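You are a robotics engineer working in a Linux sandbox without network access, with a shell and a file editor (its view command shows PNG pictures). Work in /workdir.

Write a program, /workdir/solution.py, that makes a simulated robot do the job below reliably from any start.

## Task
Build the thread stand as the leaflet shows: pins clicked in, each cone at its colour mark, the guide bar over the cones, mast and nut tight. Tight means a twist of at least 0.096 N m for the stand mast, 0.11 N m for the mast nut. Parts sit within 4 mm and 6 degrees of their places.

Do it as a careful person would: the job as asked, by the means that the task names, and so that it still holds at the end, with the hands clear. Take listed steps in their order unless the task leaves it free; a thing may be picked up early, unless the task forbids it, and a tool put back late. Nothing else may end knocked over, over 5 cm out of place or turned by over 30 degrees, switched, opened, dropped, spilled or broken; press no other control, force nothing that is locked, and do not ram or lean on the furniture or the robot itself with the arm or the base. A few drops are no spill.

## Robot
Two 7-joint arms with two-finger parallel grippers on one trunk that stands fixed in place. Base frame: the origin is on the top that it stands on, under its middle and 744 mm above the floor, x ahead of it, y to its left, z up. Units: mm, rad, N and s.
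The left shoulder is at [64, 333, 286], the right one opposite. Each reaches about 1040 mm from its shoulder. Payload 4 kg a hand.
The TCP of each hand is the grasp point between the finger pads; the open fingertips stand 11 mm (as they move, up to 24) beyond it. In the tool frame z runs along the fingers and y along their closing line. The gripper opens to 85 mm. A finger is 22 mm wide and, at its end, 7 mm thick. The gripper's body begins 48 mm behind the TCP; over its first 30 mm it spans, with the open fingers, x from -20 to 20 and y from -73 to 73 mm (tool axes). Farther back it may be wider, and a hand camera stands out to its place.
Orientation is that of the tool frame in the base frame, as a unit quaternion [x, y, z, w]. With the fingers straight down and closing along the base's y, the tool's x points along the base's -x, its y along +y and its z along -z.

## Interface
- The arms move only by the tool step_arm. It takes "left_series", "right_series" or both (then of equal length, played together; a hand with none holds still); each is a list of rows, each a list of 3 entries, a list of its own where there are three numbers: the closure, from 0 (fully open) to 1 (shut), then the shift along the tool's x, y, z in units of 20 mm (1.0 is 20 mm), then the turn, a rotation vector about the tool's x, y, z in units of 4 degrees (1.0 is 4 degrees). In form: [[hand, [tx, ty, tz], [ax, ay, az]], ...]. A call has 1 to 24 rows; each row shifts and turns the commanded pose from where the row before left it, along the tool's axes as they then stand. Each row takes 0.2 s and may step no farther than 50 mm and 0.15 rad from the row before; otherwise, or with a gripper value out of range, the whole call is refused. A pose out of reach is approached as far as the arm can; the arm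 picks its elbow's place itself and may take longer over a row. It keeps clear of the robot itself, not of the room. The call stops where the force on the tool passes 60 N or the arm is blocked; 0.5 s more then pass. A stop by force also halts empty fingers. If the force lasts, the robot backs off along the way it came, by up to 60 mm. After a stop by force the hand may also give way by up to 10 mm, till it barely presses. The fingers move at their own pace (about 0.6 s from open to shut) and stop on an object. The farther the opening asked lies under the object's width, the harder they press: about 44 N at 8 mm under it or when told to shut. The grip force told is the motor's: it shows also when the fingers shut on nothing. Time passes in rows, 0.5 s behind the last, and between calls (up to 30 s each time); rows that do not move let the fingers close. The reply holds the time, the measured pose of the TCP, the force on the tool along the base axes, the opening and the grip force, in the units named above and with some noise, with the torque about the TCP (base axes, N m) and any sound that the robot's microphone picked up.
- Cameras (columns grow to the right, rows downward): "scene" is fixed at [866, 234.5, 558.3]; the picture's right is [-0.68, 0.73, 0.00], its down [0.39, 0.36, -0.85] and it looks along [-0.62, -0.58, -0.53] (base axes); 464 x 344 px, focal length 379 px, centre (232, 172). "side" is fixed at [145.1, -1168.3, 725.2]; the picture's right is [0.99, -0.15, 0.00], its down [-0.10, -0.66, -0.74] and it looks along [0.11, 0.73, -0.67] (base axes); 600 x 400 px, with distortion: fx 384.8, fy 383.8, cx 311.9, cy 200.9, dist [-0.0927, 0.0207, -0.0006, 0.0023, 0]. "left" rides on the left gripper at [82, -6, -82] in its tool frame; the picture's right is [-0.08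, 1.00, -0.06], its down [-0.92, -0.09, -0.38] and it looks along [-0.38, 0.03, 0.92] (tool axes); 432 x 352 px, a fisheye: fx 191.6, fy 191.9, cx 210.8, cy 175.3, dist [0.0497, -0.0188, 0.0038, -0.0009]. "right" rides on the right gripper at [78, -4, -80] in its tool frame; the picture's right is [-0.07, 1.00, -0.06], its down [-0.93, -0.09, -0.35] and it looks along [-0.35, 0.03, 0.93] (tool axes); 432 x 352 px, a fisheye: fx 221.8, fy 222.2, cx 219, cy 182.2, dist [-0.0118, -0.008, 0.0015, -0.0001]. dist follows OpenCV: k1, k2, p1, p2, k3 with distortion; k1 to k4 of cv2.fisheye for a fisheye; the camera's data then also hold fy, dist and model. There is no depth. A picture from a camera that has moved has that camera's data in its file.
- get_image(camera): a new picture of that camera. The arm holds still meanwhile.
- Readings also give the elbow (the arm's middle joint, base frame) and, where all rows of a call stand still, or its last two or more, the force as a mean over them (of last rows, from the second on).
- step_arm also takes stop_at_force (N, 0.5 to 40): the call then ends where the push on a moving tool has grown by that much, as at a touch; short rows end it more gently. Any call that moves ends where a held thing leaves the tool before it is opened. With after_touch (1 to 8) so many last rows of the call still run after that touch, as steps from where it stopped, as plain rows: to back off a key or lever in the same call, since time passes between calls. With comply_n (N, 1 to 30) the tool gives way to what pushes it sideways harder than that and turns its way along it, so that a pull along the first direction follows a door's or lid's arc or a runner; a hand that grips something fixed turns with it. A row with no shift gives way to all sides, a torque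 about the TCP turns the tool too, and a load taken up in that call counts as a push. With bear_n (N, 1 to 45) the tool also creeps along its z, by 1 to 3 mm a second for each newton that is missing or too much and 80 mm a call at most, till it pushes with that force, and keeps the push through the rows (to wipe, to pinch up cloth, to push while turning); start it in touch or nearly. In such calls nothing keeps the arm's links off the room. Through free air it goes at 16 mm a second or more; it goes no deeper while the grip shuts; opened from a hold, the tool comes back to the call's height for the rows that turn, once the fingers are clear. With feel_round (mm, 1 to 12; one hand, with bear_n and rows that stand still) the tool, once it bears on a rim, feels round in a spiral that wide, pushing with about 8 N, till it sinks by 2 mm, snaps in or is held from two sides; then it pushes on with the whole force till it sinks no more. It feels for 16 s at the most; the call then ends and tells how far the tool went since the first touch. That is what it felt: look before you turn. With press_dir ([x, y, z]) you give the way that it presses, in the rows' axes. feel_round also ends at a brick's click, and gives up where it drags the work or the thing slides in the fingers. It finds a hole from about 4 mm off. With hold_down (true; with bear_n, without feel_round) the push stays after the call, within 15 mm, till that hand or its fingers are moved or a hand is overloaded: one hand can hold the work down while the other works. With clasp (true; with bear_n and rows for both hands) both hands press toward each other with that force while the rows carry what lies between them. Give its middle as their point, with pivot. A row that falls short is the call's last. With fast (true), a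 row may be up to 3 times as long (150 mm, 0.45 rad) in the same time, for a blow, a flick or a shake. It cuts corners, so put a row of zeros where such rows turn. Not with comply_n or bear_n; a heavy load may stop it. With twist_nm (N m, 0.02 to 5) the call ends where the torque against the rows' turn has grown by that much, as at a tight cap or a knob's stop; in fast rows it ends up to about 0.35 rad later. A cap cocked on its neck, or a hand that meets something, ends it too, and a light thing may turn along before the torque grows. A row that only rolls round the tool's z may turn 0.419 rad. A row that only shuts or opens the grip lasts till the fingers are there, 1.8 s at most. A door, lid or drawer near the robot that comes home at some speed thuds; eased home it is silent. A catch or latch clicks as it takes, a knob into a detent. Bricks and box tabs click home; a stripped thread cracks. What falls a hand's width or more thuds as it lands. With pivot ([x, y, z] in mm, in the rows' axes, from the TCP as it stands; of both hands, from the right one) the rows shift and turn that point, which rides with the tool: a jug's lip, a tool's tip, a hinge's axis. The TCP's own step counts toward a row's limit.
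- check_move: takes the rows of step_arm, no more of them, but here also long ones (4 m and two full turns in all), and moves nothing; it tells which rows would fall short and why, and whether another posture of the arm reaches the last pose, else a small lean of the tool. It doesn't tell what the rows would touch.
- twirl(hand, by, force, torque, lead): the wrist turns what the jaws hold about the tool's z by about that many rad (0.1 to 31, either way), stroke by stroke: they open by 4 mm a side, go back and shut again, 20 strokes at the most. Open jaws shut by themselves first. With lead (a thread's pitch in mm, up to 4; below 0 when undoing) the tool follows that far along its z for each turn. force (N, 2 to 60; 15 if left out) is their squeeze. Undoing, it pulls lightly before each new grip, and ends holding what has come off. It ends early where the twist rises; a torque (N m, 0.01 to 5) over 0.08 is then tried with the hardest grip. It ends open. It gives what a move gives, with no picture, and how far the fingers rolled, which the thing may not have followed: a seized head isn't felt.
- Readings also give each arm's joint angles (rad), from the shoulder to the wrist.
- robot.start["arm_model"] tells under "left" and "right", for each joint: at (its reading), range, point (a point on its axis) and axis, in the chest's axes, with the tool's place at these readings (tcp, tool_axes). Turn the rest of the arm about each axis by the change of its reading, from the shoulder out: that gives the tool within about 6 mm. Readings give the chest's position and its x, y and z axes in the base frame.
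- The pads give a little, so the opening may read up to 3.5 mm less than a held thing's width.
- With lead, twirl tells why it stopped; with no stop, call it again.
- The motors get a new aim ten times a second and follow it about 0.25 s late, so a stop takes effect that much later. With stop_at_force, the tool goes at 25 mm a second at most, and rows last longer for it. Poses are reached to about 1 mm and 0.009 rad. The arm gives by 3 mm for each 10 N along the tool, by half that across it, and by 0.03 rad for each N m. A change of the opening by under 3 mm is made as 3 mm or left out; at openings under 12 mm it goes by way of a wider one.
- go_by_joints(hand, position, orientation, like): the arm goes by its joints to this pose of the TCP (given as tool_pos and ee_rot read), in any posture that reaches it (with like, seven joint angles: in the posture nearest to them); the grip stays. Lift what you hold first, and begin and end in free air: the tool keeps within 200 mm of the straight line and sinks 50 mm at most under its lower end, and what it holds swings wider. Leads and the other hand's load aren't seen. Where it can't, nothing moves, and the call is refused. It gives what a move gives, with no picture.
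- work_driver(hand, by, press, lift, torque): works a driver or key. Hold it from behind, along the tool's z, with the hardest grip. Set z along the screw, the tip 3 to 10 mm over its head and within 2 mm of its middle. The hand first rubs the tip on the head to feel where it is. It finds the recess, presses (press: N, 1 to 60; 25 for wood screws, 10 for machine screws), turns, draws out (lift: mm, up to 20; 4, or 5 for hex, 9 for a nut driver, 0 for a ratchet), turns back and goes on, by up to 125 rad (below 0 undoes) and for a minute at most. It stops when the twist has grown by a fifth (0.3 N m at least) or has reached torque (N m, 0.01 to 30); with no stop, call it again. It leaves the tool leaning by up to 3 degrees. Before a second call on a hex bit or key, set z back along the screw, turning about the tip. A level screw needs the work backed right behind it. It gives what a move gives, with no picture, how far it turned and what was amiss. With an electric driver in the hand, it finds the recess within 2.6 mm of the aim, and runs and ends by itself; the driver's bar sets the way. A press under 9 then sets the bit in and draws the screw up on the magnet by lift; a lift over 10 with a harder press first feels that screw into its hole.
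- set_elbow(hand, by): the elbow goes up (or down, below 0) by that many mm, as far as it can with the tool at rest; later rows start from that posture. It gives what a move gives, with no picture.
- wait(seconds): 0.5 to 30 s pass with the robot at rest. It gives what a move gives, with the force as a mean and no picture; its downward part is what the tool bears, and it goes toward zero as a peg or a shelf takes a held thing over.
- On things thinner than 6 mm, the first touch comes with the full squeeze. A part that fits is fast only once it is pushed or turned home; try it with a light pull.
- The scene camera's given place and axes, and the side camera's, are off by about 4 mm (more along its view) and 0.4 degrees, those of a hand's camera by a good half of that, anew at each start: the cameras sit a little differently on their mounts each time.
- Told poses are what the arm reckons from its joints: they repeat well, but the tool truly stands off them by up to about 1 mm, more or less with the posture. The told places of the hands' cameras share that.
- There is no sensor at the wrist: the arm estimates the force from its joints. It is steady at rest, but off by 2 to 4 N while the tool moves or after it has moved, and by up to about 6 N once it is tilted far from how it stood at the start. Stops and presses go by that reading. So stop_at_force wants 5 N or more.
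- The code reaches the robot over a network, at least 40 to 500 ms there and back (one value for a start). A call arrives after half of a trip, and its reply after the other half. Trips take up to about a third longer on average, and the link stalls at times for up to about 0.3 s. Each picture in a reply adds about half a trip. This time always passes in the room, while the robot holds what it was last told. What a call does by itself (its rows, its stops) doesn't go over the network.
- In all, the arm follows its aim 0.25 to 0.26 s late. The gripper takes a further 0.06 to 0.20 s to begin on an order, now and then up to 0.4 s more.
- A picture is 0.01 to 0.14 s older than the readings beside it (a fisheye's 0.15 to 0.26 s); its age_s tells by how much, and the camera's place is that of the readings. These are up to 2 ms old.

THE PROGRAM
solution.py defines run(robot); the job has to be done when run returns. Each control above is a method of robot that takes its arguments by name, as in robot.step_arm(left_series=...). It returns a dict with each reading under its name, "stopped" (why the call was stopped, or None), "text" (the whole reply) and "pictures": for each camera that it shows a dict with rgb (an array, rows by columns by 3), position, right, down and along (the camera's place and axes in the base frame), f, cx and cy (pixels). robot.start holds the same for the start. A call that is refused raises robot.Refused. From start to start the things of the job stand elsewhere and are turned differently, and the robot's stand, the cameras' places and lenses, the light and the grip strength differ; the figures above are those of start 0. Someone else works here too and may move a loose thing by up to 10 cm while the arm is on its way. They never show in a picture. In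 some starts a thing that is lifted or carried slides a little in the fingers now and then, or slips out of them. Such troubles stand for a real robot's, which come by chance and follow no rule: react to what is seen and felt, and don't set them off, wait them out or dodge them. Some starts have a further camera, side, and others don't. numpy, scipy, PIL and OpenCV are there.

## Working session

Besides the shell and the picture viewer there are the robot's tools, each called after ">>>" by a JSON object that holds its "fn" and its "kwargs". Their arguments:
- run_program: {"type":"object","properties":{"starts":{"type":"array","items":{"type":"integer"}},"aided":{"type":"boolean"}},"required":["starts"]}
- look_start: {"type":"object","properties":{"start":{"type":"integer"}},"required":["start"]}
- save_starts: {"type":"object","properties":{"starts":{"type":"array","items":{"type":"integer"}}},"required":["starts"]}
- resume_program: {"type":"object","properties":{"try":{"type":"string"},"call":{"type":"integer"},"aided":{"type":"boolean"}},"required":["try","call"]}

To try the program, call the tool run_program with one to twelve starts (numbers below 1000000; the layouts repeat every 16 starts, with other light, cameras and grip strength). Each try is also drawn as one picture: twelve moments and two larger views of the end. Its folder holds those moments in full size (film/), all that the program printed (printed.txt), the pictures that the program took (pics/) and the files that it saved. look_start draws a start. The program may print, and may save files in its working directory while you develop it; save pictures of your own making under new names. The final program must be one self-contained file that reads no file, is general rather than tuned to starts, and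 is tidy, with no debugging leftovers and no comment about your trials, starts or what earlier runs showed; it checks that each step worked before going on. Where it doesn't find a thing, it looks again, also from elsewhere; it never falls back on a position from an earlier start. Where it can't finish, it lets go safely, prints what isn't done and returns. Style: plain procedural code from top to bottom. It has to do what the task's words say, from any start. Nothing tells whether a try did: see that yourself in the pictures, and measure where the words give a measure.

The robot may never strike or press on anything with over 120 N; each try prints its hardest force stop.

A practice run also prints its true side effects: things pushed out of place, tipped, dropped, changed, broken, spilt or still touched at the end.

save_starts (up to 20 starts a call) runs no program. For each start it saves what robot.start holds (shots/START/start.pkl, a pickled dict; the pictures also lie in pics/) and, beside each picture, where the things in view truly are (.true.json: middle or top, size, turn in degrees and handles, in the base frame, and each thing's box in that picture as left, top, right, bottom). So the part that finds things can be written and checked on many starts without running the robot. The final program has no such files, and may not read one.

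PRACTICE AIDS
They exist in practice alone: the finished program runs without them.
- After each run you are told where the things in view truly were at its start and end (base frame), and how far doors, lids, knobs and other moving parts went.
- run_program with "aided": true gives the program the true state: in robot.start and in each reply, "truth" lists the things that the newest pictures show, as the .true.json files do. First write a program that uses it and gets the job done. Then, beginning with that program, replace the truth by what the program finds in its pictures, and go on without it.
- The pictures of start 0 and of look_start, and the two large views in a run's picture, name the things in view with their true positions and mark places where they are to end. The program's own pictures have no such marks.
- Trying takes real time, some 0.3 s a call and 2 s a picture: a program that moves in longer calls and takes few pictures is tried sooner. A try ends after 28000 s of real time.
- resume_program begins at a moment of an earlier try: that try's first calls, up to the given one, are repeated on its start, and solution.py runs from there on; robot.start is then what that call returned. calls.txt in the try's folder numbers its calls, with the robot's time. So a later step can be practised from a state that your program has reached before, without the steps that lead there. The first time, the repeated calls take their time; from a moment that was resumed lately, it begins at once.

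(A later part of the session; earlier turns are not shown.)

```bash
cd /workdir && ls . src dev runs | head -120 && cat src/0_head.py src/1_cam.py
```

```text
.:
dev
pics
runs
shots
solution.py
src
start0

dev:
S.py
a.png
b.png
cal.pkl
e1.py
found.pkl
kin.py
ld.py
lib.py
ls.py
ls.txt
mot.py
o.txt
scene.png
sh.py
side.png
t.py
t2.py

runs:
002_start9
003_start9
004_start9
005_start15
006_start9
007_start9
008_start0
008_start1
008_start10
008_start13
008_start15
008_start2
008_start4
008_start5
008_start7
008_start8

src:
0_head.py
1_cam.py
2_parts.py
3_arm.py
9_dev.py
"""Builds the thread stand: mast, pins, felt pads, cone holders, cones, guide bar and nut.

The arm next to the stand's base does the work. Its hand camera finds each part by the part's
edges, watches it in the fingers and checks it in its place. Lengths are in mm.
"""
import cv2
import numpy as np
from scipy.spatial.transform import Rotation

UP = np.array([0.0, 0.0, 1.0])
ZERO = [0.0, 0.0, 0.0]


class Setback(Exception):
    """A step did not work."""


def unit(v):
    v = np.asarray(v, float)
    return v / (np.linalg.norm(v, axis=-1, keepdims=True) + 1e-12)


def rotation(vector):
    return Rotation.from_rotvec(vector).as_matrix()


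def rotation_vector(matrix):
    return Rotation.from_matrix(matrix).as_rotvec()


def at_height(point, z):
    return np.array([point[0], point[1], z], float)


def apart(a, b):
    """The horizontal distance of two points."""
    return float(np.hypot(a[0] - b[0], a[1] - b[1]))


# ---------------------------------------------------------------- pictures

FINE = 2


def project(view, points):
    """The pixels of base-frame points in a picture."""
    local = (points - view["position"]) @ view["axes"]
    x, y, z = local[..., 0], local[..., 1], local[..., 2]
    k = view["dist"]
    radius = np.hypot(x, y) + 1e-9
    if view["model"] == "fisheye":
        t = np.arctan2(radius, z)
        gain = t * (1 + t * t * (k[0] + t * t * (k[1] + t * t * (k[2] + t * t * k[3])))) / radius
    else:
        t = np.minimum(radius / np.maximum(z, 1e-3), 1.5)
        gain = t * (1 + t * t * (k[0] + t * t * k[1])) / radius
    return np.stack([x * gain, y * gain], -1) * view["focal"] + view["centre"]


def sample(image, pixels, zoom=1):
    """Image values between the pixels; zero outside."""
    flat = ((pixels + 0.5) * zoom - 0.5).astype(np.float32).reshape(-1, 2)
    grid = np.resize(flat, (len(flat) // 1024 + 1, 1024, 2))
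    values = cv2.remap(image, grid, None, cv2.INTER_LINEAR).reshape(grid.size // 2, -1)
    return values[:len(flat)].reshape(pixels.shape[:-1] + image.shape[2:])


def remount(view, mount):
    """The view with its camera shifted and turned from the told pose, in the camera's axes."""
    position, axes = view["told"]
    return dict(view, position=position + axes @ mount[:3], axes=axes @ rotation(mount[3:] / 200))


def make_view(picture, mount, hand):
    """A picture with its edge maps; the hand (point groups) and the lens's dark rim are masked."""
    axes = Rotation.from_matrix(np.stack([picture[k] for k in ("right", "down", "along")], 1)).as_matrix()
    rgb = np.asarray(picture["rgb"], np.float32)
    view = remount({"told": (np.array(picture["position"], float), axes), "rgb": rgb,
                    "focal": np.array([picture["f"], picture.get("fy", picture["f"])]),
                    "centre": np.array([picture["cx"], picture["cy"]]) - 0.5,
                    "dist": picture.get("dist", np.zeros(4)), "model": picture.get("model")}, mount)

    level = cv2.resize(np.sqrt(rgb + 10), None, fx=FINE, fy=FINE, interpolation=cv2.INTER_CUBIC)
    level = cv2.GaussianBlur(level, None, 0.6 * FINE)
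    gx, gy = (cv2.Sobel(level, cv2.CV_32F, i, 1 - i, scale=FINE / 8) for i in (1, 0))
    xx, yy, xy = (gx * gx).mean(2), (gy * gy).mean(2), (gx * gy).mean(2)
    peak = cv2.dilate(xx + yy, cv2.getStructuringElement(cv2.MORPH_ELLIPSE, (7, 7)))
    peak = cv2.GaussianBlur(peak, None, 1.0) + 0.1 ** 2
    view["edges"] = np.dstack([(xx - yy) / peak, 2 * xy / peak, gx.mean(2), gy.mean(2)])
    view["slopes"] = np.dstack([xx, yy, xy])

    _, areas = cv2.connectedComponents((cv2.blur(rgb.max(2), (3, 3)) < 9).astype(np.uint8))
    corners = areas[[0, 0, -1, -1], [0, -1, 0, -1]]
    hidden = np.isin(areas, corners[corners > 0]).astype(np.uint8)
    for points in hand:
        cv2.fillConvexPoly(hidden, cv2.convexHull(project(view, points).round().astype(np.int32)), 1)
    view["open"] = 1 - cv2.dilate(hidden, np.ones((7, 7))).astype(np.float32)
    return view


def edge_pixels(view, points, tangents):
    """Edge elements in a picture: their pixels and their normals, which point out of the part."""
    pixels = project(view, points)
    along = unit(project(view, points + 0.2 * tangents) - pixels)
    return pixels, np.stack([-along[..., 1], along[..., 0]], -1)


def edge_match(view, pixels, normals, shade):
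    """How well the picture's edges lie along the elements, from -1 to 1."""
    found = sample(view["edges"], pixels, FINE)
    nx, ny = normals[..., 0], normals[..., 1]
    match = found[..., 0] * (nx * nx - ny * ny) + found[..., 1] * 2 * nx * ny
    wrong_way = shade * (found[..., 2] * nx + found[..., 3] * ny) > 0
    return np.where(wrong_way, np.minimum(match, 0), match)


def score(views, outline, origins, axes, least=0.5):
    """The mean edge match of an outline at many poses, with at least so many views' worth in sight."""
    total, seen = np.zeros(len(origins)), np.zeros(len(origins))
    for view in views:
        in_sight = np.nonzero(unit(origins - view["position"]) @ view["axes"][:, 2] > 0.35)[0]
        for some in np.array_split(in_sight, len(in_sight) // 4000 + 1):
            points, tangents, shade, weight = outline(origins[some], axes[some], view["position"])
            pixels, normals = edge_pixels(view, points, tangents)
            weight = weight / (weight.sum(1, keepdims=True) + 1e-9) * sample(view["open"], pixels)
            total[some] += (weight * edge_match(view, pixels, normals, shade)).sum(1)
            seen[some] += weight.sum(1)
    return total / np.maximum(seen, least)


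def edge_offsets(view, pixels, normals, shade, reach):
    """How far along its normal each element's edge lies in the picture, and how clear it is."""
    steps = np.arange(-reach, reach + 0.01, 0.5)
    along, normals = pixels[:, None] + normals[:, None] * steps[:, None], normals[:, None]
    nx, ny = normals[..., 0], normals[..., 1]
    slopes = sample(view["slopes"], along, FINE)
    slope = np.sqrt(np.abs(slopes[..., 0] * nx * nx + slopes[..., 1] * ny * ny + 2 * slopes[..., 2] * nx * ny))
    before, here, after = slope[:, :-2], slope[:, 1:-1], slope[:, 2:]
    clear = edge_match(view, along, normals, shade[:, None])[:, 1:-1] * ((here >= before) & (here > after))
    best = np.arange(len(pixels)), np.argmax(clear * np.exp(-(steps[1:-1] / reach) ** 2), 1)
    between = (before - after)[best] / ((before - 2 * here + after)[best] - 1e-9)
    return steps[1:-1][best[1]] + 0.25 * np.clip(between, -1, 1), np.maximum(clear[best] - 0.15, 0)


def fit(scene, spread, reaches=(4, 3, 2, 2, 2)):
    """The parameters, about zero within spread, that lay scene(parameters) on the pictures' edges.

    scene gives a list of (view, outline, origin, axes).
    """
    def elements(values):
        return [(view, *(item[0] for item in outline(origin[None], axes[None], view["position"])))
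                for view, outline, origin, axes in scene(values)]

    values, prior = np.zeros(len(spread)), 0.5 / np.square(spread)
    for reach in reaches:
        nudged = [elements(values + 0.05 * row) for row in np.eye(len(values))]
        slopes, offsets, weights = [], [], []
        for index, (view, points, tangents, shade, weight) in enumerate(elements(values)):
            pixels, normals = edge_pixels(view, points, tangents)
            offset, clear = edge_offsets(view, pixels, normals, shade, reach)
            slopes.append(np.stack([((project(*other[index][:2]) - pixels) * normals).sum(1) / 0.05
                                    for other in nudged], 1))
            offsets.append(offset)
            weights.append(weight * clear * sample(view["open"], pixels))
        slopes, offsets, weights = np.vstack(slopes), np.concatenate(offsets), np.concatenate(weights)
        step = np.zeros(len(values))
        for width in (reach, reach / 2, reach / 3, reach / 3):
            weighed = slopes.T * weights / (1 + ((offsets - slopes @ step) / width) ** 2) ** 2
            step = np.linalg.solve(weighed @ slopes + np.diag(prior), weighed @ offsets - prior * values)
        values = values + step
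    return values
```

```bash
cd /workdir && cat src/2_parts.py src/3_arm.py src/9_dev.py
```

```text
# ---------------------------------------------------------------- the parts' outlines

SEATS = (-128.0, -52.0, 52.0, 128.0)
BASE_THICK, STUD_HIGH, TRAY_THICK, BAR_THICK = 22.0, 17.0, 9.0, 8.0
MARK_OUT = -44.5
LIGHT, DARK = 1, -1


def flat_outline(scale, rectangles, holes):
    """The outline of a flat face: rectangles (x, y, length, width, shade) and holes (x, radius)."""
    rows = []
    for x, y, length, width, shade in rectangles:
        corners = np.array([[-1, -1], [1, -1], [1, 1], [-1, 1], [-1, -1]]) * [length / 2, width / 2] + [x, y]
        for a, b in zip(corners, corners[1:]):
            count = int(np.linalg.norm(b - a) / 30) + 3
            rows += [(*(a + (b - a) * (i + 1) / (count + 1)), 0, *unit(b - a), 0, shade) for i in range(count)]
    for x, radius in holes:
        rows += [(x + radius * np.cos(a), radius * np.sin(a), 0, -np.sin(a), np.cos(a), 0, DARK)
                 for a in np.arange(10) * np.pi / 5]
    rows = np.array(rows)

    def outline(origins, axes, eye):
        ones, turned = np.ones((len(origins), len(rows))), axes.transpose(0, 2, 1)
        return origins[:, None] + scale * rows[:, :3] @ turned, rows[:, 3:6] @ turned, ones * rows[:, 6], ones
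    return outline


def base_outline(scale, holes=SEATS):
    marks = [(x, MARK_OUT, 42.5, 17.5, DARK) for x in SEATS]
    return flat_outline(scale, [(0, 0, 340, 110, LIGHT)] + marks, [(x, 6.1) for x in holes])


def bar_outline(scale):
    return flat_outline(scale, [(0, 0, 286, 20, LIGHT)], [(0, 3.3)] + [(x, 2.3) for x in SEATS])


def upright(yaw):
    return rotation(np.multiply.outer(yaw, UP))


def grid_about(centre, reach, step):
    x, y = np.meshgrid(*[np.arange(-reach, reach + 1e-6, step)] * 2)
    return (centre + np.stack([x, y, 0 * x], -1))[np.hypot(x, y) <= reach]


def strongest(origins, scores, spacing, count):
    """Indices of the best scores that lie apart."""
    chosen, scores = [], scores.copy()
    while len(chosen) < count and scores.max() > 0:
        chosen.append(int(np.argmax(scores)))
        scores[np.linalg.norm(origins - origins[chosen[-1]], axis=1) < spacing] = 0
    return chosen


def flat_candidates(view, outline, centre, reach, count):
    """Likely level poses (origin, yaw) of a flat outline, at the height of centre."""
    step, half = 2.5, 76
    line = np.arange(-reach - step * half, reach + step * half, step)
    ground = centre + np.stack([*np.meshgrid(line, line), np.zeros((len(line),) * 2)], -1)
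    pixels = project(view, ground)
    grey = cv2.GaussianBlur(np.sqrt(sample(view["rgb"].min(2), pixels) + 10), None, 1.0)
    slopes = [cv2.Sobel(grey, cv2.CV_32F, i, 1 - i, scale=1 / 8) for i in (1, 0)]
    gain = sample(view["open"], pixels) / (np.hypot(*slopes) + 0.15)
    best, best_yaw = np.zeros(grey.shape), np.zeros(grey.shape)
    for yaw in np.radians(np.arange(0, 360, 2.0)):
        points, tangents, shade, _ = (item[0] for item in outline(np.zeros((1, 3)), upright([yaw]), None))
        column, row = (np.round(points[:, :2] / step).astype(int) + half).T
        response = 0
        for slope, inward in zip(slopes, (-tangents[:, 1], tangents[:, 0])):
            kernel = np.zeros((2 * half + 1,) * 2, np.float32)
            np.add.at(kernel, (row, column), shade * inward / len(shade))
            response = response + cv2.filter2D(slope * gain, -1, kernel, borderType=cv2.BORDER_CONSTANT)
        best_yaw[response > best] = yaw
        best = np.maximum(best, response)
    best[np.linalg.norm(ground - centre, axis=-1) > reach] = 0
    ground = ground.reshape(-1, 3)
    return [(ground[i], best_yaw.flat[i]) for i in strongest(ground, best.ravel(), 12, count)]


# Sections of the round parts from foot to top: (radius, height, weight of the circle there, its
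# shade, weight of the side that follows). The last circle of a hollow part is its bore.
SECTIONS = {
    "mast": [(8, 0, 0.5, 0, 4), (8, 180, 1.5, 0, 0), (3, 180, 0, 0, 1), (3, 200, 0.5, 0, 0)],
    "pin": [(5.5, 0, 0.2, DARK, 0.4), (5.5, 14, 0, 0, 0), (6, 14, 0, 0, 3), (6, 83, 0, 0, 1), (3.2, 95, 1, 0, 0)],
    "pad": [(27, 0, 2, DARK, 0), (27, 9, 3, DARK, 0), (6.8, 9, 1, 0, 0)],
    "holder": [(16.5, 0, 2, DARK, 2), (11.5, 42, 1.5, 0, 0), (6.8, 42, 1.5, DARK, 0)],
    "cone": [(27, 4, 1.5, 0, 3), (18.5, 90, 1.5, 0, 0), (11.5, 90, 0, 0, 0.3), (11.5, 100, 1, 0, 0),
             (8, 100, 2, DARK, 0)],
    "nut": [(14, 0, 2, 0, 0.5), (14, 11, 3, 0, 0), (3, 11, 1.5, DARK, 0)],
}


def round_outline(kind, scale):
    """The outline of a round part as seen from an eye: its visible circles and its two sides."""
    section = np.array(SECTIONS[kind], float) * [scale, scale, 1, 1, 1]
    ends = np.vstack([[0, section[0, 1]], section[:, :2], [0, section[-1, 1]]])
    faces = unit(np.diff(ends, axis=0))[:, ::-1] * [1, -1]
    circles, sides = [], []
    for i, (radius, z, weight, shade, side_weight) in enumerate(section):
        count = 2 * int(4 + radius / 3) if weight else 0
        circles += [(radius, z, (k + 0.5) * 2 * np.pi / count, weight / count, shade, *faces[i], *faces[i + 1])
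                    for k in range(count)]
        dr, dz = ends[i + 2] - ends[i + 1]
        count = int(1.5 + dz / 14) if side_weight else 0
        sides += [(radius + dr * (k + 0.5) / count, z + dz * (k + 0.5) / count, sign, side_weight / count / 2,
                   shade, dr / dz) for k in range(count) for sign in (-1, 1)]
    circles, sides = np.array(circles).T, np.array(sides).reshape(-1, 6).T

    def outline(origins, axes, eye):
        up = axes[:, None, :, 2]
        high = ((eye - origins[:, None]) * up).sum(-1)
        toward = eye - origins[:, None] - high[..., None] * up
        far, toward = np.linalg.norm(toward, axis=-1) + 1e-6, unit(toward)
        across = np.cross(up, toward)

        def outward(angle):
            return np.cos(angle)[..., None] * toward + np.sin(angle)[..., None] * across

        radius, z, angle, weight, shade, *normals = circles
        facing = [(far * np.cos(angle) - radius) * nr + (high - z) * nz > 0 for nr, nz in (normals[:2], normals[2:])]
        first = (radius[:, None] * outward(angle) + z[:, None] * up + origins[:, None],
                 outward(angle + np.pi / 2) * np.sign(high - z)[..., None],
                 shade * (high - z > 0.5 * far), weight * (facing[0] | facing[1]) * 8)
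        radius, z, sign, weight, shade, slope = sides
        cosine = (radius + slope * (high - z)) / far
        rim = outward(sign * np.arccos(np.clip(cosine, -1, 1)))
        second = (radius[:, None] * rim + z[:, None] * up + origins[:, None],
                  (slope[:, None] * rim + up) * sign[:, None], shade + 0 * far, weight * (np.abs(cosine) < 0.8) * 8)
        return [np.concatenate(pair, 1) for pair in zip(first, second)]
    return outline


# ---------------------------------------------------------------- the arm's reach and outline

WRIST_BACK = 309.5
JOINT_MARGIN = np.array([0.1, 0.1, 0.1, 0.012, 0.1, 0.08, 0.12])
JOINT_EASE = np.array([1, 1, 0.4, 1, 1, 1, 1])


def tool_axes(yaw, lean=0.0):
    """Fingers down and the camera toward yaw; the wrist leans away from the camera (degrees)."""
    return Rotation.from_euler("ZY", [yaw, -lean], degrees=True).as_matrix() @ np.diag([1.0, -1, -1])


def forward(arm, joints):
    """The tool's place and axes, and a point and the axis of each joint."""
    model = arm["model"]
    turns = rotation(unit(model["axis"]) * (joints - model["at"])[:, None])
    axes, shift, points, lines = np.eye(3), arm["chest"], [], []
    for turn, point, line in zip(turns, model["point"], model["axis"]):
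        points.append(axes @ point + shift)
        lines.append(axes @ line)
        shift = shift + axes @ (point - turn @ point)
        axes = axes @ turn
    return axes @ model["tcp"] + shift, axes @ model["tool_axes"].T, np.array(points), np.array(lines)


def solve_joints(arm, place, axes, joints):
    low, high = arm["model"]["range"].T + [JOINT_MARGIN, -JOINT_MARGIN]
    joints = np.clip(joints, low, high)
    for _ in range(40):
        tcp, now, points, lines = forward(arm, joints)
        error = np.r_[(place - tcp) / 300, rotation_vector(axes @ now.T)]
        if np.abs(error).max() < 5e-4:
            return joints
        jacobian = np.vstack([np.cross(lines, tcp - points).T / 300, lines.T])
        ease = JOINT_EASE
        for _ in range(2):
            eased = jacobian * ease
            step = ease * (eased.T @ np.linalg.solve(eased @ eased.T + 1e-3 * np.eye(6), error))
            ease = ease * ~(((joints <= low) & (step < 0)) | ((joints >= high) & (step > 0)))
        joints = np.clip(joints + step * min(1, 0.3 / (np.abs(step).max() + 1e-9)), low, high)
    return None


def posture(arm, place, axes):
    """Joint angles with the elbow up that reach a pose, or None."""
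    wrist = place - WRIST_BACK * axes[:, 2] - arm["shoulder"]
    if not 240 < np.linalg.norm(wrist) < 725:
        return None
    sense = np.sign(arm["model"]["axis"][0][2])
    seed = np.array([sense * np.arctan2(wrist[1], wrist[0]), 0.4, 0, 1.8, 0, 0.94, 0])
    rest = forward(arm, seed)[1].T @ axes
    seed[6] = -sense * np.arctan2(rest[1, 0] - rest[0, 1], rest[0, 0] + rest[1, 1])
    joints = solve_joints(arm, place, axes, seed)
    if joints is None or abs(joints[2]) > 1.0 or abs(joints[4]) > 1.7 or joints[5] < 0.25:
        return None
    return joints


def tip_reach(gap):
    """How far the fingertips stand beyond the TCP at an opening."""
    return np.sqrt(57.15 ** 2 - (gap / 2 - 5.5) ** 2) - 32.9


def box_points(xs, ys, zs):
    grids = [np.linspace(a, b, int(abs(b - a) / 9) + 2) for a, b in (xs, ys, zs)]
    return np.stack(np.meshgrid(*grids), -1).reshape(-1, 3)


def finger_boxes(gap):
    """Point groups that fill out the fingers and their links, in the tool frame."""
    half, tip = gap / 2, tip_reach(gap)
    boxes = [box_points((-11, 11), (half, half + 7.5), (tip - 38, tip)),
             box_points((-15, 15), (half, half + 28), (tip - 54, tip - 40)),
             box_points((-15, 15), (half / 2, half / 2 + 50), (tip - 72, tip - 56)),
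             box_points((-20, 20), (0, 64 + gap / 10), (-88, -52))]
    return boxes + [box * [1, -1, 1] for box in boxes]


def hand_points(gap):
    """Points that fill out the fingers, gripper, cameras and wrist, in the tool frame."""
    angle, back = np.meshgrid(np.arange(0, 6.28, 0.26), np.arange(-100, -330, -15))
    wrist = np.stack([39 * np.cos(angle), 39 * np.sin(angle), back], -1).reshape(-1, 3)
    return np.vstack([*finger_boxes(gap), wrist,
                      box_points((-58, -37), (-17, 17), (-118, -79)),
                      box_points((66, 102), (-19, 19), (-112, -76)),
                      box_points((38, 78), (-47, 47), (-170, -134))])


def clearance(points, posts):
    """The least distance of points from upright posts (x, y, radius, top)."""
    if not len(posts):
        return 999.0
    posts = np.asarray(posts, float)
    side = np.linalg.norm(points[:, None, :2] - posts[:, :2], axis=-1) - posts[:, 2]
    return float(np.maximum(side, points[:, None, 2] - posts[:, 3]).min())


def own_clearance(arm, points, joints):
    """The least distance of points from the trunk, the arm's column and the upper arm."""
    x, y, z = arm["shoulder"]
    shoulder, elbow = forward(arm, joints)[2][[1, 3]]
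    bone = elbow - shoulder
    nearest = shoulder + np.clip((points - shoulder) @ bone / (bone @ bone), 0, 1)[:, None] * bone
    return min(np.linalg.norm(points - nearest, axis=1).min() - 55,
               clearance(points, [(x, y, 48, z), (x, -y, 60, z + 60), (0, 0, 75, 140), (0, 0, 45, 2000)]))


def plan_column(arm, place, axes, top, gap):
    """Joint angles at height top from which the tool goes straight down to place, or None."""
    joints = posture(arm, place, axes)
    points = hand_points(gap) @ axes.T
    for z in np.linspace(place[2], max(top, place[2]), 4):
        if joints is not None:
            joints = solve_joints(arm, at_height(place, z), axes, joints)
        if joints is None or joints[3] < 0.25 or own_clearance(arm, points + at_height(place, z), joints) < 3:
            return None
    return joints


# ---------------------------------------------------------------- moving

def new_arm(robot, hand):
    model = {key: np.array(value, float) for key, value in robot.start["arm_model"][hand].items()}
    chest = np.array(robot.start["chest position"], float)
    arm = {"robot": robot, "hand": hand, "model": model, "chest": chest, "sounds": [],
           "shoulder": chest + at_height(model["point"][0], model["point"][1][2]),
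           "opening": 85.0, "mount": np.zeros(6)}
    take_reply(arm, robot.start)
    return arm


def take_reply(arm, reply, aim=None):
    """Keeps a reply's readings. Without a known aim, the next move starts from the pose read."""
    hand = arm["hand"]
    arm["place"] = np.array(reply[hand + "_tool_pos"], float)
    arm["axes"] = Rotation.from_quat(reply[hand + "_ee_rot"]).as_matrix()
    arm["joints"] = np.array(reply[hand + "_joint angles"], float)
    arm["force"] = np.array(reply[hand + "_wrist_force"], float)
    arm["gap"] = reply[hand + "_finger_gap"]
    arm["aim"] = aim if aim and not reply["stopped"] else (arm["place"], arm["axes"])
    if reply.get("heard"):
        arm["sounds"].append(str(reply["heard"]))
    trace(arm, reply)  # DEV
    return reply


def play(arm, rows, aim=None, **options):
    return take_reply(arm, arm["robot"].step_arm(**{arm["hand"] + "_series": rows}, **options), aim)


def still_rows(arm, count):
    return [[1 - arm["opening"] / 85, ZERO, ZERO]] * count


def rows_to(arm, place, axes, step):
    start, start_axes = arm["aim"]
    turn = rotation_vector(start_axes.T @ axes)
    count = int(np.ceil(max(np.linalg.norm(place - start) / step, np.linalg.norm(turn) / 0.12, 1)))
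    return [[1 - arm["opening"] / 85,
             ((place - start) @ start_axes @ rotation(turn * i / count) / count / 20).tolist(),
             (np.degrees(turn) / count / 4).tolist()] for i in range(count)]


def move(arm, place, axes=None, step=35.0, rest=0, **options):
    """Moves the tool in a straight line. Tells whether a force stopped it."""
    axes = arm["aim"][1] if axes is None else axes
    rows = rows_to(arm, place, axes, step) + still_rows(arm, rest)
    for first in range(0, len(rows), 24):
        if play(arm, rows[first:first + 24], (place, axes), **options)["stopped"]:
            return True
    return False


def set_opening(arm, opening):
    arm["opening"] = float(np.clip(opening, 0, 85))
    play(arm, still_rows(arm, 1), arm["aim"])


def swing(arm, place, axes, joints):
    reply = arm["robot"].go_by_joints(hand=arm["hand"], position=place.tolist(), like=joints.tolist(),
                                      orientation=Rotation.from_matrix(axes).as_quat().tolist())
    take_reply(arm, reply, (place, axes))


import pickle  # DEV
np.set_printoptions(precision=2, suppress=True, linewidth=200)
LOG = []
def log(*a):
    with open("log.txt", "a") as f: print(*a, file=f)
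def trace(arm, r):
    if arm["robot"].__class__.__name__ == "Fake": return
    h = arm["hand"]
    extra = [l for l in r["text"].split("\n") if not l.startswith(("left", "right", "chest", "clock"))]
    log("   .", r["clock"], h[0], r[h + "_tool_pos"], "F", r[h + "_wrist_force"], "g", r[h + "_finger_gap"], r[h + "_finger_force"], "q", arm["joints"].round(1), *extra)
```

```bash
cd /workdir && cat dev/S.py dev/ld.py dev/sh.py dev/e1.py dev/t.py dev/t2.py
```

```text
import glob,pickle,json
for _f in sorted(glob.glob('/workdir/src/[0-9]*.py')): exec(compile(open(_f).read(),_f,'exec'))
from ld import *
def log(*a): pass
class Fake:
    def __init__(s,n): s.start=pickle.load(open(f'/workdir/shots/{n%16}/start.pkl','rb'))
def truth(n):
    T={}
    for f in glob.glob(f'/workdir/shots/{n}/pics/*.true.json'):
        for t in json.load(open(f))['things']: T[(t['name'],tuple(t['centre']))]=t
    return list(T.values())
def views008(n,mount=np.zeros(6)):
    st=Fake(n).start; out=[]
    for f in sorted(glob.glob(f'/workdir/runs/008_start{n}/pics/*.png'))[4:]:
        h=f.split('_')[-1][:-4]; p=load(f); p0=st['pictures'][h]
        A=lambda p:np.stack([p[k] for k in ('right','down','along')],1)
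        R0=Rotation.from_quat(st[h+'_ee_rot']).as_matrix()
        hand=[(b@R0.T+st[h+'_tool_pos']-p0['position'])@A(p0)@A(p).T+p['position'] for b in finger_boxes(85)]
        out.append(make_view(p,mount,hand))
    return out
def draw(view,items,z=2,im=None):
    if im is None: im=cv2.resize((view['rgb']*(0.6+0.4*view['open'][...,None])).astype(np.uint8),None,fx=z,fy=z,interpolation=cv2.INTER_CUBIC)
    for o,org,ax in items:
        P,T,sh,w=(i[0] for i in o(org[None],ax[None],view['position']))
        for q in (project(view,P[w>0])+.5)*z-.5: cv2.circle(im,tuple(np.round(q*8).astype(int)),6,(255,0,255),-1,cv2.LINE_AA,3)
    return im
import json,glob,numpy as np,cv2
from PIL import Image
def load(f):
    f=f[:-4] if f.endswith('.png') else f
    j=json.load(open(f+'.json'))
    for k in ('position','right','down','along','dist'):
        if k in j: j[k]=np.array(j[k])
    j['rgb']=np.array(Image.open(f+'.png').convert('RGB'))
    return j
def sheet(ims,cols,out,scale=1):
    ims=[cv2.resize(i,None,fx=scale,fy=scale,interpolation=cv2.INTER_CUBIC if scale>1 else cv2.INTER_AREA) for i in ims]
    h=max(i.shape[0] for i in ims);w=max(i.shape[1] for i in ims)
    M=np.zeros((h*(-(-len(ims)//cols)),w*cols,3),np.uint8)
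    for k,i in enumerate(ims): M[k//cols*h:k//cols*h+i.shape[0],k%cols*w:k%cols*w+i.shape[1]]=i if i.ndim==3 else i[...,None]
    Image.fromarray(M).save(out)
import sys
from ld import *
# usage: sh.py run cols scale idx...
run,cols,scale=sys.argv[1],int(sys.argv[2]),float(sys.argv[3])
fs=[f for f in sorted(glob.glob(f'runs/{run}*/pics/*.png'),key=lambda f:int(f.split('/')[-1].split('_')[0])) if '/000_' not in f]
if len(sys.argv)>4:
    sel=[]
    for a in sys.argv[4:]:
        if ':' in a: i,j=a.split(':'); sel+=list(range(int(i),min(int(j),len(fs))))
        else: sel.append(int(a))
else: sel=range(len(fs))
ims=[]
for i in sel:
    im=load(fs[i])['rgb']; cv2.putText(im,f'{i} '+fs[i].split('/')[-1][:-4],(2,12),0,0.4,(0,255,0)); ims.append(im)
sheet(ims,cols,'dev/a.png',scale); print(len(fs))

def snap(arm):
    play(arm, still_rows(arm, 1), arm["aim"])
    return arm["robot"].get_image(camera=arm["hand"])["pictures"][arm["hand"]]
def goto(arm, p, R):
    q = posture(arm, p, R)
    if q is None: print("no posture", p); return False
    try: swing(arm, p, R, q)
    except arm["robot"].Refused as e: print("refused", p, e); return False
    return True
def run(robot):
    b = robot.start["truth"][0]
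    c = np.array(b["centre"]); a = np.radians(b["yaw"]); u = np.array([np.cos(a), np.sin(a), 0]); out = np.cross(u, UP); oy = b["yaw"] - 90
    arms = [new_arm(robot, h) for h in ("left", "right")]
    arms.sort(key=lambda a: -abs(a["place"][1]))
    for arm in arms:
        goto(arm, np.array([300, np.sign(arm["shoulder"][1]) * 420, 370.]), tool_axes(0)); snap(arm)
    arm = min(arms, key=lambda a: apart(a["shoulder"], c))
    def survey(spots):
        for o, al, z in spots:
            p = at_height(c + out * o + u * al, z); d = p - arm["shoulder"]; d[2] = 0
            R = tool_axes(np.degrees(np.arctan2(d[1], d[0])))
            r = np.clip(np.linalg.norm(d) - 80, 170, 640)
            if goto(arm, at_height(arm["shoulder"] + unit(d) * r, z), R): snap(arm)
    survey([(90, 250, 280), (90, 410, 280), (-40, 340, 280), (100, 0, 280)])
    for yaw, lean, o, z in ((150, 25, 20, 130), (90, 0, 80, 140), (0, -15, 20, 150), (0, -40, 0, 120), (-90, 0, 80, 140), (-150, 25, 20, 130)):
        if goto(arm, at_height(c + out * o, z), tool_axes(oy + yaw, lean)): snap(arm)
    move(arm, at_height(arm["place"], 230))
    survey([(90, -240, 210), (90, -410, 210), (-30, -330, 210)])
from S import *
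import S,time
cal=pickle.load(open('dev/cal.pkl','rb'))
rows=[]
for n in (0,1,2,4,5,7,10,15):
    o,yaw,s,m=cal[n];V=views008(n,m)[5:12];b=[t for t in truth(n) if 'base' in t['name']][0];s=b['size'][0]/340
    d0=np.array([340,110,128,52,-44.5,42.5,17.5,6.1,128,52])
    def sc(p):
        L,W,a,b_,mo,ml,mw,r,a2,b2=d0+p[10:]
        ol=flat_outline(s,[(0,0,L,W,1)]+[(x,mo,ml,mw,-1) for x in(-a2,-b2,b2,a2)],[(x,r) for x in(-a,-b_,b_,a)])
        return [(remount(v,m+p[4:10]),ol,o+p[:3],upright(yaw+p[3]/170)) for v in V]
    p=fit(sc,[5]*20,(4,3,2,2))
    print(n,d0+p[10:],(o+p[:3]-b['centre'])[:2],round(o[2]+p[2]-b['foot_top_z'][0],1)/s,m+p[4:10]);rows.append(d0+p[10:])
print(np.median(rows,0))
from S import *
import S,time
cal=pickle.load(open('dev/cal.pkl','rb'))
R={}
for n in (0,1,2,4,5,7,8,10,13,15):
    o,yaw,s,m=cal[n];V=views008(n,m);A=upright(yaw);z=o[2]-13*s-.8
    for kind,cnt,side in (('mast',1,1),('nut',1,1),('cone',4,1),('pin',4,-1),('pad',4,-1),('holder',4,-1)):
        t0=time.time()
        W=V[2:5] if side>0 else V[12:15]
        G=grid_about(at_height(o+A@[330*side,-30,0],z),220,3.); ol=round_outline(kind,s)
        I=np.broadcast_to(np.eye(3),(len(G),3,3))
        sc=score(W,ol,G,I,1.8);out=[]
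        for i in strongest(G,sc,12,cnt+3):
            p=G[i]+np.r_[fit(lambda p:[(v,ol,G[i]+[p[0],p[1],p[2]],np.eye(3)) for v in W],[5,5,1],(3,2))]
            out.append((score(W,ol,p[None],I[:1],1.8)[0],p,sc[i]))
        out.sort(key=lambda x:-x[0]);R[n,kind]=[x[1] for x in out[:cnt]]
        print(n if kind=='mast' else '',kind,'%.2f/%.2f'%(out[cnt-1][0],out[cnt][0]),'(%.2f)'%min(x[2] for x in out[:cnt]),end=' ',file=open('dev/o.txt','a'))
    print(round(time.time()-t0,1),file=open('dev/o.txt','a'))
pickle.dump(R,open('dev/found.pkl','wb'))
```

```bash
cd /workdir && python dev/sh.py 008_start0 3 1.2 2 3 4 12 13 14 && head -c 3500 dev/ls.txt
```

```text
15
--- 0
blue thread cone [389.0, -156.0, 53.0] [52.0, 49.0, 96.0] 165.0 0 [5.0, 101.0]
cone holder [113.0, -791.0, 25.0] [32.0, 32.0, 40.0] -56.0 0 [5.0, 45.0]
cone holder [123.0, -735.0, 25.0] [32.0, 32.0, 40.0] 39.0 0 [5.0, 45.0]
cone holder [132.0, -599.0, 25.0] [32.0, 32.0, 40.0] 152.0 0 [5.0, 45.0]
cone holder [148.0, -660.0, 25.0] [32.0, 32.0, 40.0] -100.0 0 [5.0, 45.0]
felt pad [210.0, -756.0, 9.0] [52.0, 52.0, 9.0] -97.0 0 [5.0, 14.0]
felt pad [221.0, -670.0, 9.0] [52.0, 52.0, 9.0] -97.0 0 [5.0, 14.0]
felt pad [292.0, -767.0, 9.0] [52.0, 52.0, 9.0] -97.0 0 [5.0, 14.0]
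felt pad [303.0, -681.0, 9.0] [52.0, 52.0, 9.0] -97.0 0 [5.0, 14.0]
red thread cone [323.0, -15.0, 53.0] [52.0, 49.0, 96.0] 61.0 0 [5.0, 101.0]
spool pin [68.0, -787.0, 51.0] [12.0, 12.0, 91.0] 146.0 0 [5.0, 96.0]
spool pin [76.0, -726.0, 51.0] [12.0, 12.0, 91.0] 17.0 0 [5.0, 96.0]
thread guide bar [333.0, 40.0, 16.0] [275.0, 19.0, 8.0] 171.0 0 [13.0, 20.0]
thread stand base [198.0, -378.0, 15.0] [327.0, 106.0, 37.0] 79.0 0 [-4.0, 34.0]
white thread cone [397.0, -74.0, 53.0] [52.0, 49.0, 96.0] 42.0 0 [5.0, 101.0]
yellow thread cone [305.0, -147.0, 53.0] [52.0, 49.0, 96.0] -117.0 0 [5.0, 101.0]
--- 1
blue thread cone [363.0, -108.0, 52.0] [53.0, 50.0, 98.0] 142.0 0 [3.0, 101.0]
cone holder [191.0, -716.0, 24.0] [32.0, 32.0, 41.0] 67.0 0 [3.0, 44.0]
cone holder [192.0, -607.0, 24.0] [32.0, 32.0, 41.0] 75.0 0 [3.0, 44.0]
cone holder [198.0, -668.0, 24.0] [32.0, 32.0, 41.0] 148.0 0 [3.0, 44.0]
cone holder [202.0, -794.0, 24.0] [32.0, 32.0, 41.0] -68.0 0 [3.0, 44.0]
felt pad [270.0, -667.0, 7.0] [53.0, 53.0, 9.0] -90.0 0 [3.0, 12.0]
felt pad [271.0, -756.0, 7.0] [53.0, 53.0, 9.0] -90.0 0 [3.0, 12.0]
felt pad [354.0, -667.0, 7.0] [53.0, 53.0, 9.0] -90.0 0 [3.0, 12.0]
felt pad [355.0, -755.0, 7.0] [53.0, 53.0, 9.0] -90.0 0 [3.0, 12.0]
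red thread cone [272.0, -49.0, 52.0] [53.0, 50.0, 98.0] 10.0 0 [3.0, 101.0]
spool pin [131.0, -744.0, 50.0] [12.0, 12.0, 93.0] 0.0 0 [3.0, 96.0]
spool pin [153.0, -805.0, 50.0] [12.0, 12.0, 93.0] -179.0 0 [3.0, 96.0]
thread guide bar [244.0, 27.0, 15.0] [280.0, 20.0, 8.0] -167.0 0 [11.0, 19.0]
thread stand base [223.0, -400.0, 13.0] [333.0, 108.0, 38.0] 86.0 0 [-6.0, 32.0]
white thread cone [366.0, -18.0, 52.0] [53.0, 50.0, 98.0] 10.0 0 [3.0, 101.0]
yellow thread cone [285.0, -139.0, 52.0] [53.0, 50.0, 98.0] 44.0 0 [3.0, 101.0]
--- 2
blue thread cone [325.0, -149.0, 50.0] [52.0, 49.0, 96.0] -99.0 0 [2.0, 98.0]
cone holder [142.0, -615.0, 22.0] [32.0, 32.0, 40.0] 103.0 0 [2.0, 43.0]
cone holder [145.0, -738.0, 22.0] [32.0, 32.0, 40.0] 75.0 0 [2.0, 43.0]
cone holder [160.0, -662.0, 22.0] [32.0, 32.0, 40.0] 12.0 0 [2.0, 43.0]
cone holder [169.0, -802.0, 22.0] [32.0, 32.0, 40.0] -99.0 0 [2.0, 43.0]
felt pad [224.0, -755.0, 6.0] [52.0, 52.0, 9.0] -97.0 0 [2.0, 11.0]
felt pad [235.0, -669.0, 6.0] [52.0, 52.0, 9.0] -97.0 0 [2.0, 11.0]
felt pad [306.0, -765.0, 6.0] [52.0, 52.0, 9.0] -97.0 0 [2.0, 11.0]
felt pad [317.0, -679.0, 6.0] [52.0, 52.0, 9.0] -97.0 0 [2.0, 11.0]
red thread cone [319.0, -51.0, 50.0] [52.0, 49.0, 96.0] -175.0 0 [2.0, 98.0]
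spool pin [110.0, -792.0, 48.0] [12.0, 12.0, 91.0] -118.0 0 [2.0, 93.0]
spool pin [111.0, -724.0, 48.0] [12.0, 12.0, 91.0] 146.0 0 [2.0, 93.0]
thread guide bar [265.0, 44.0, 14.0] [275.0, 19.0, 8.0] -8.0 0 [10.0, 17.0]
thread stand base [187.0, -379.0, 12.0] [327.0, 106.0, 38.0] 85.0 0 [-7.0, 31.0]
white thread cone [252.0, -46.0, 50.0] [52.0, 49.0, 96.0] -53.0 0 [2.0, 98.0]
yellow thread cone [247.0, -121.0, 5
```

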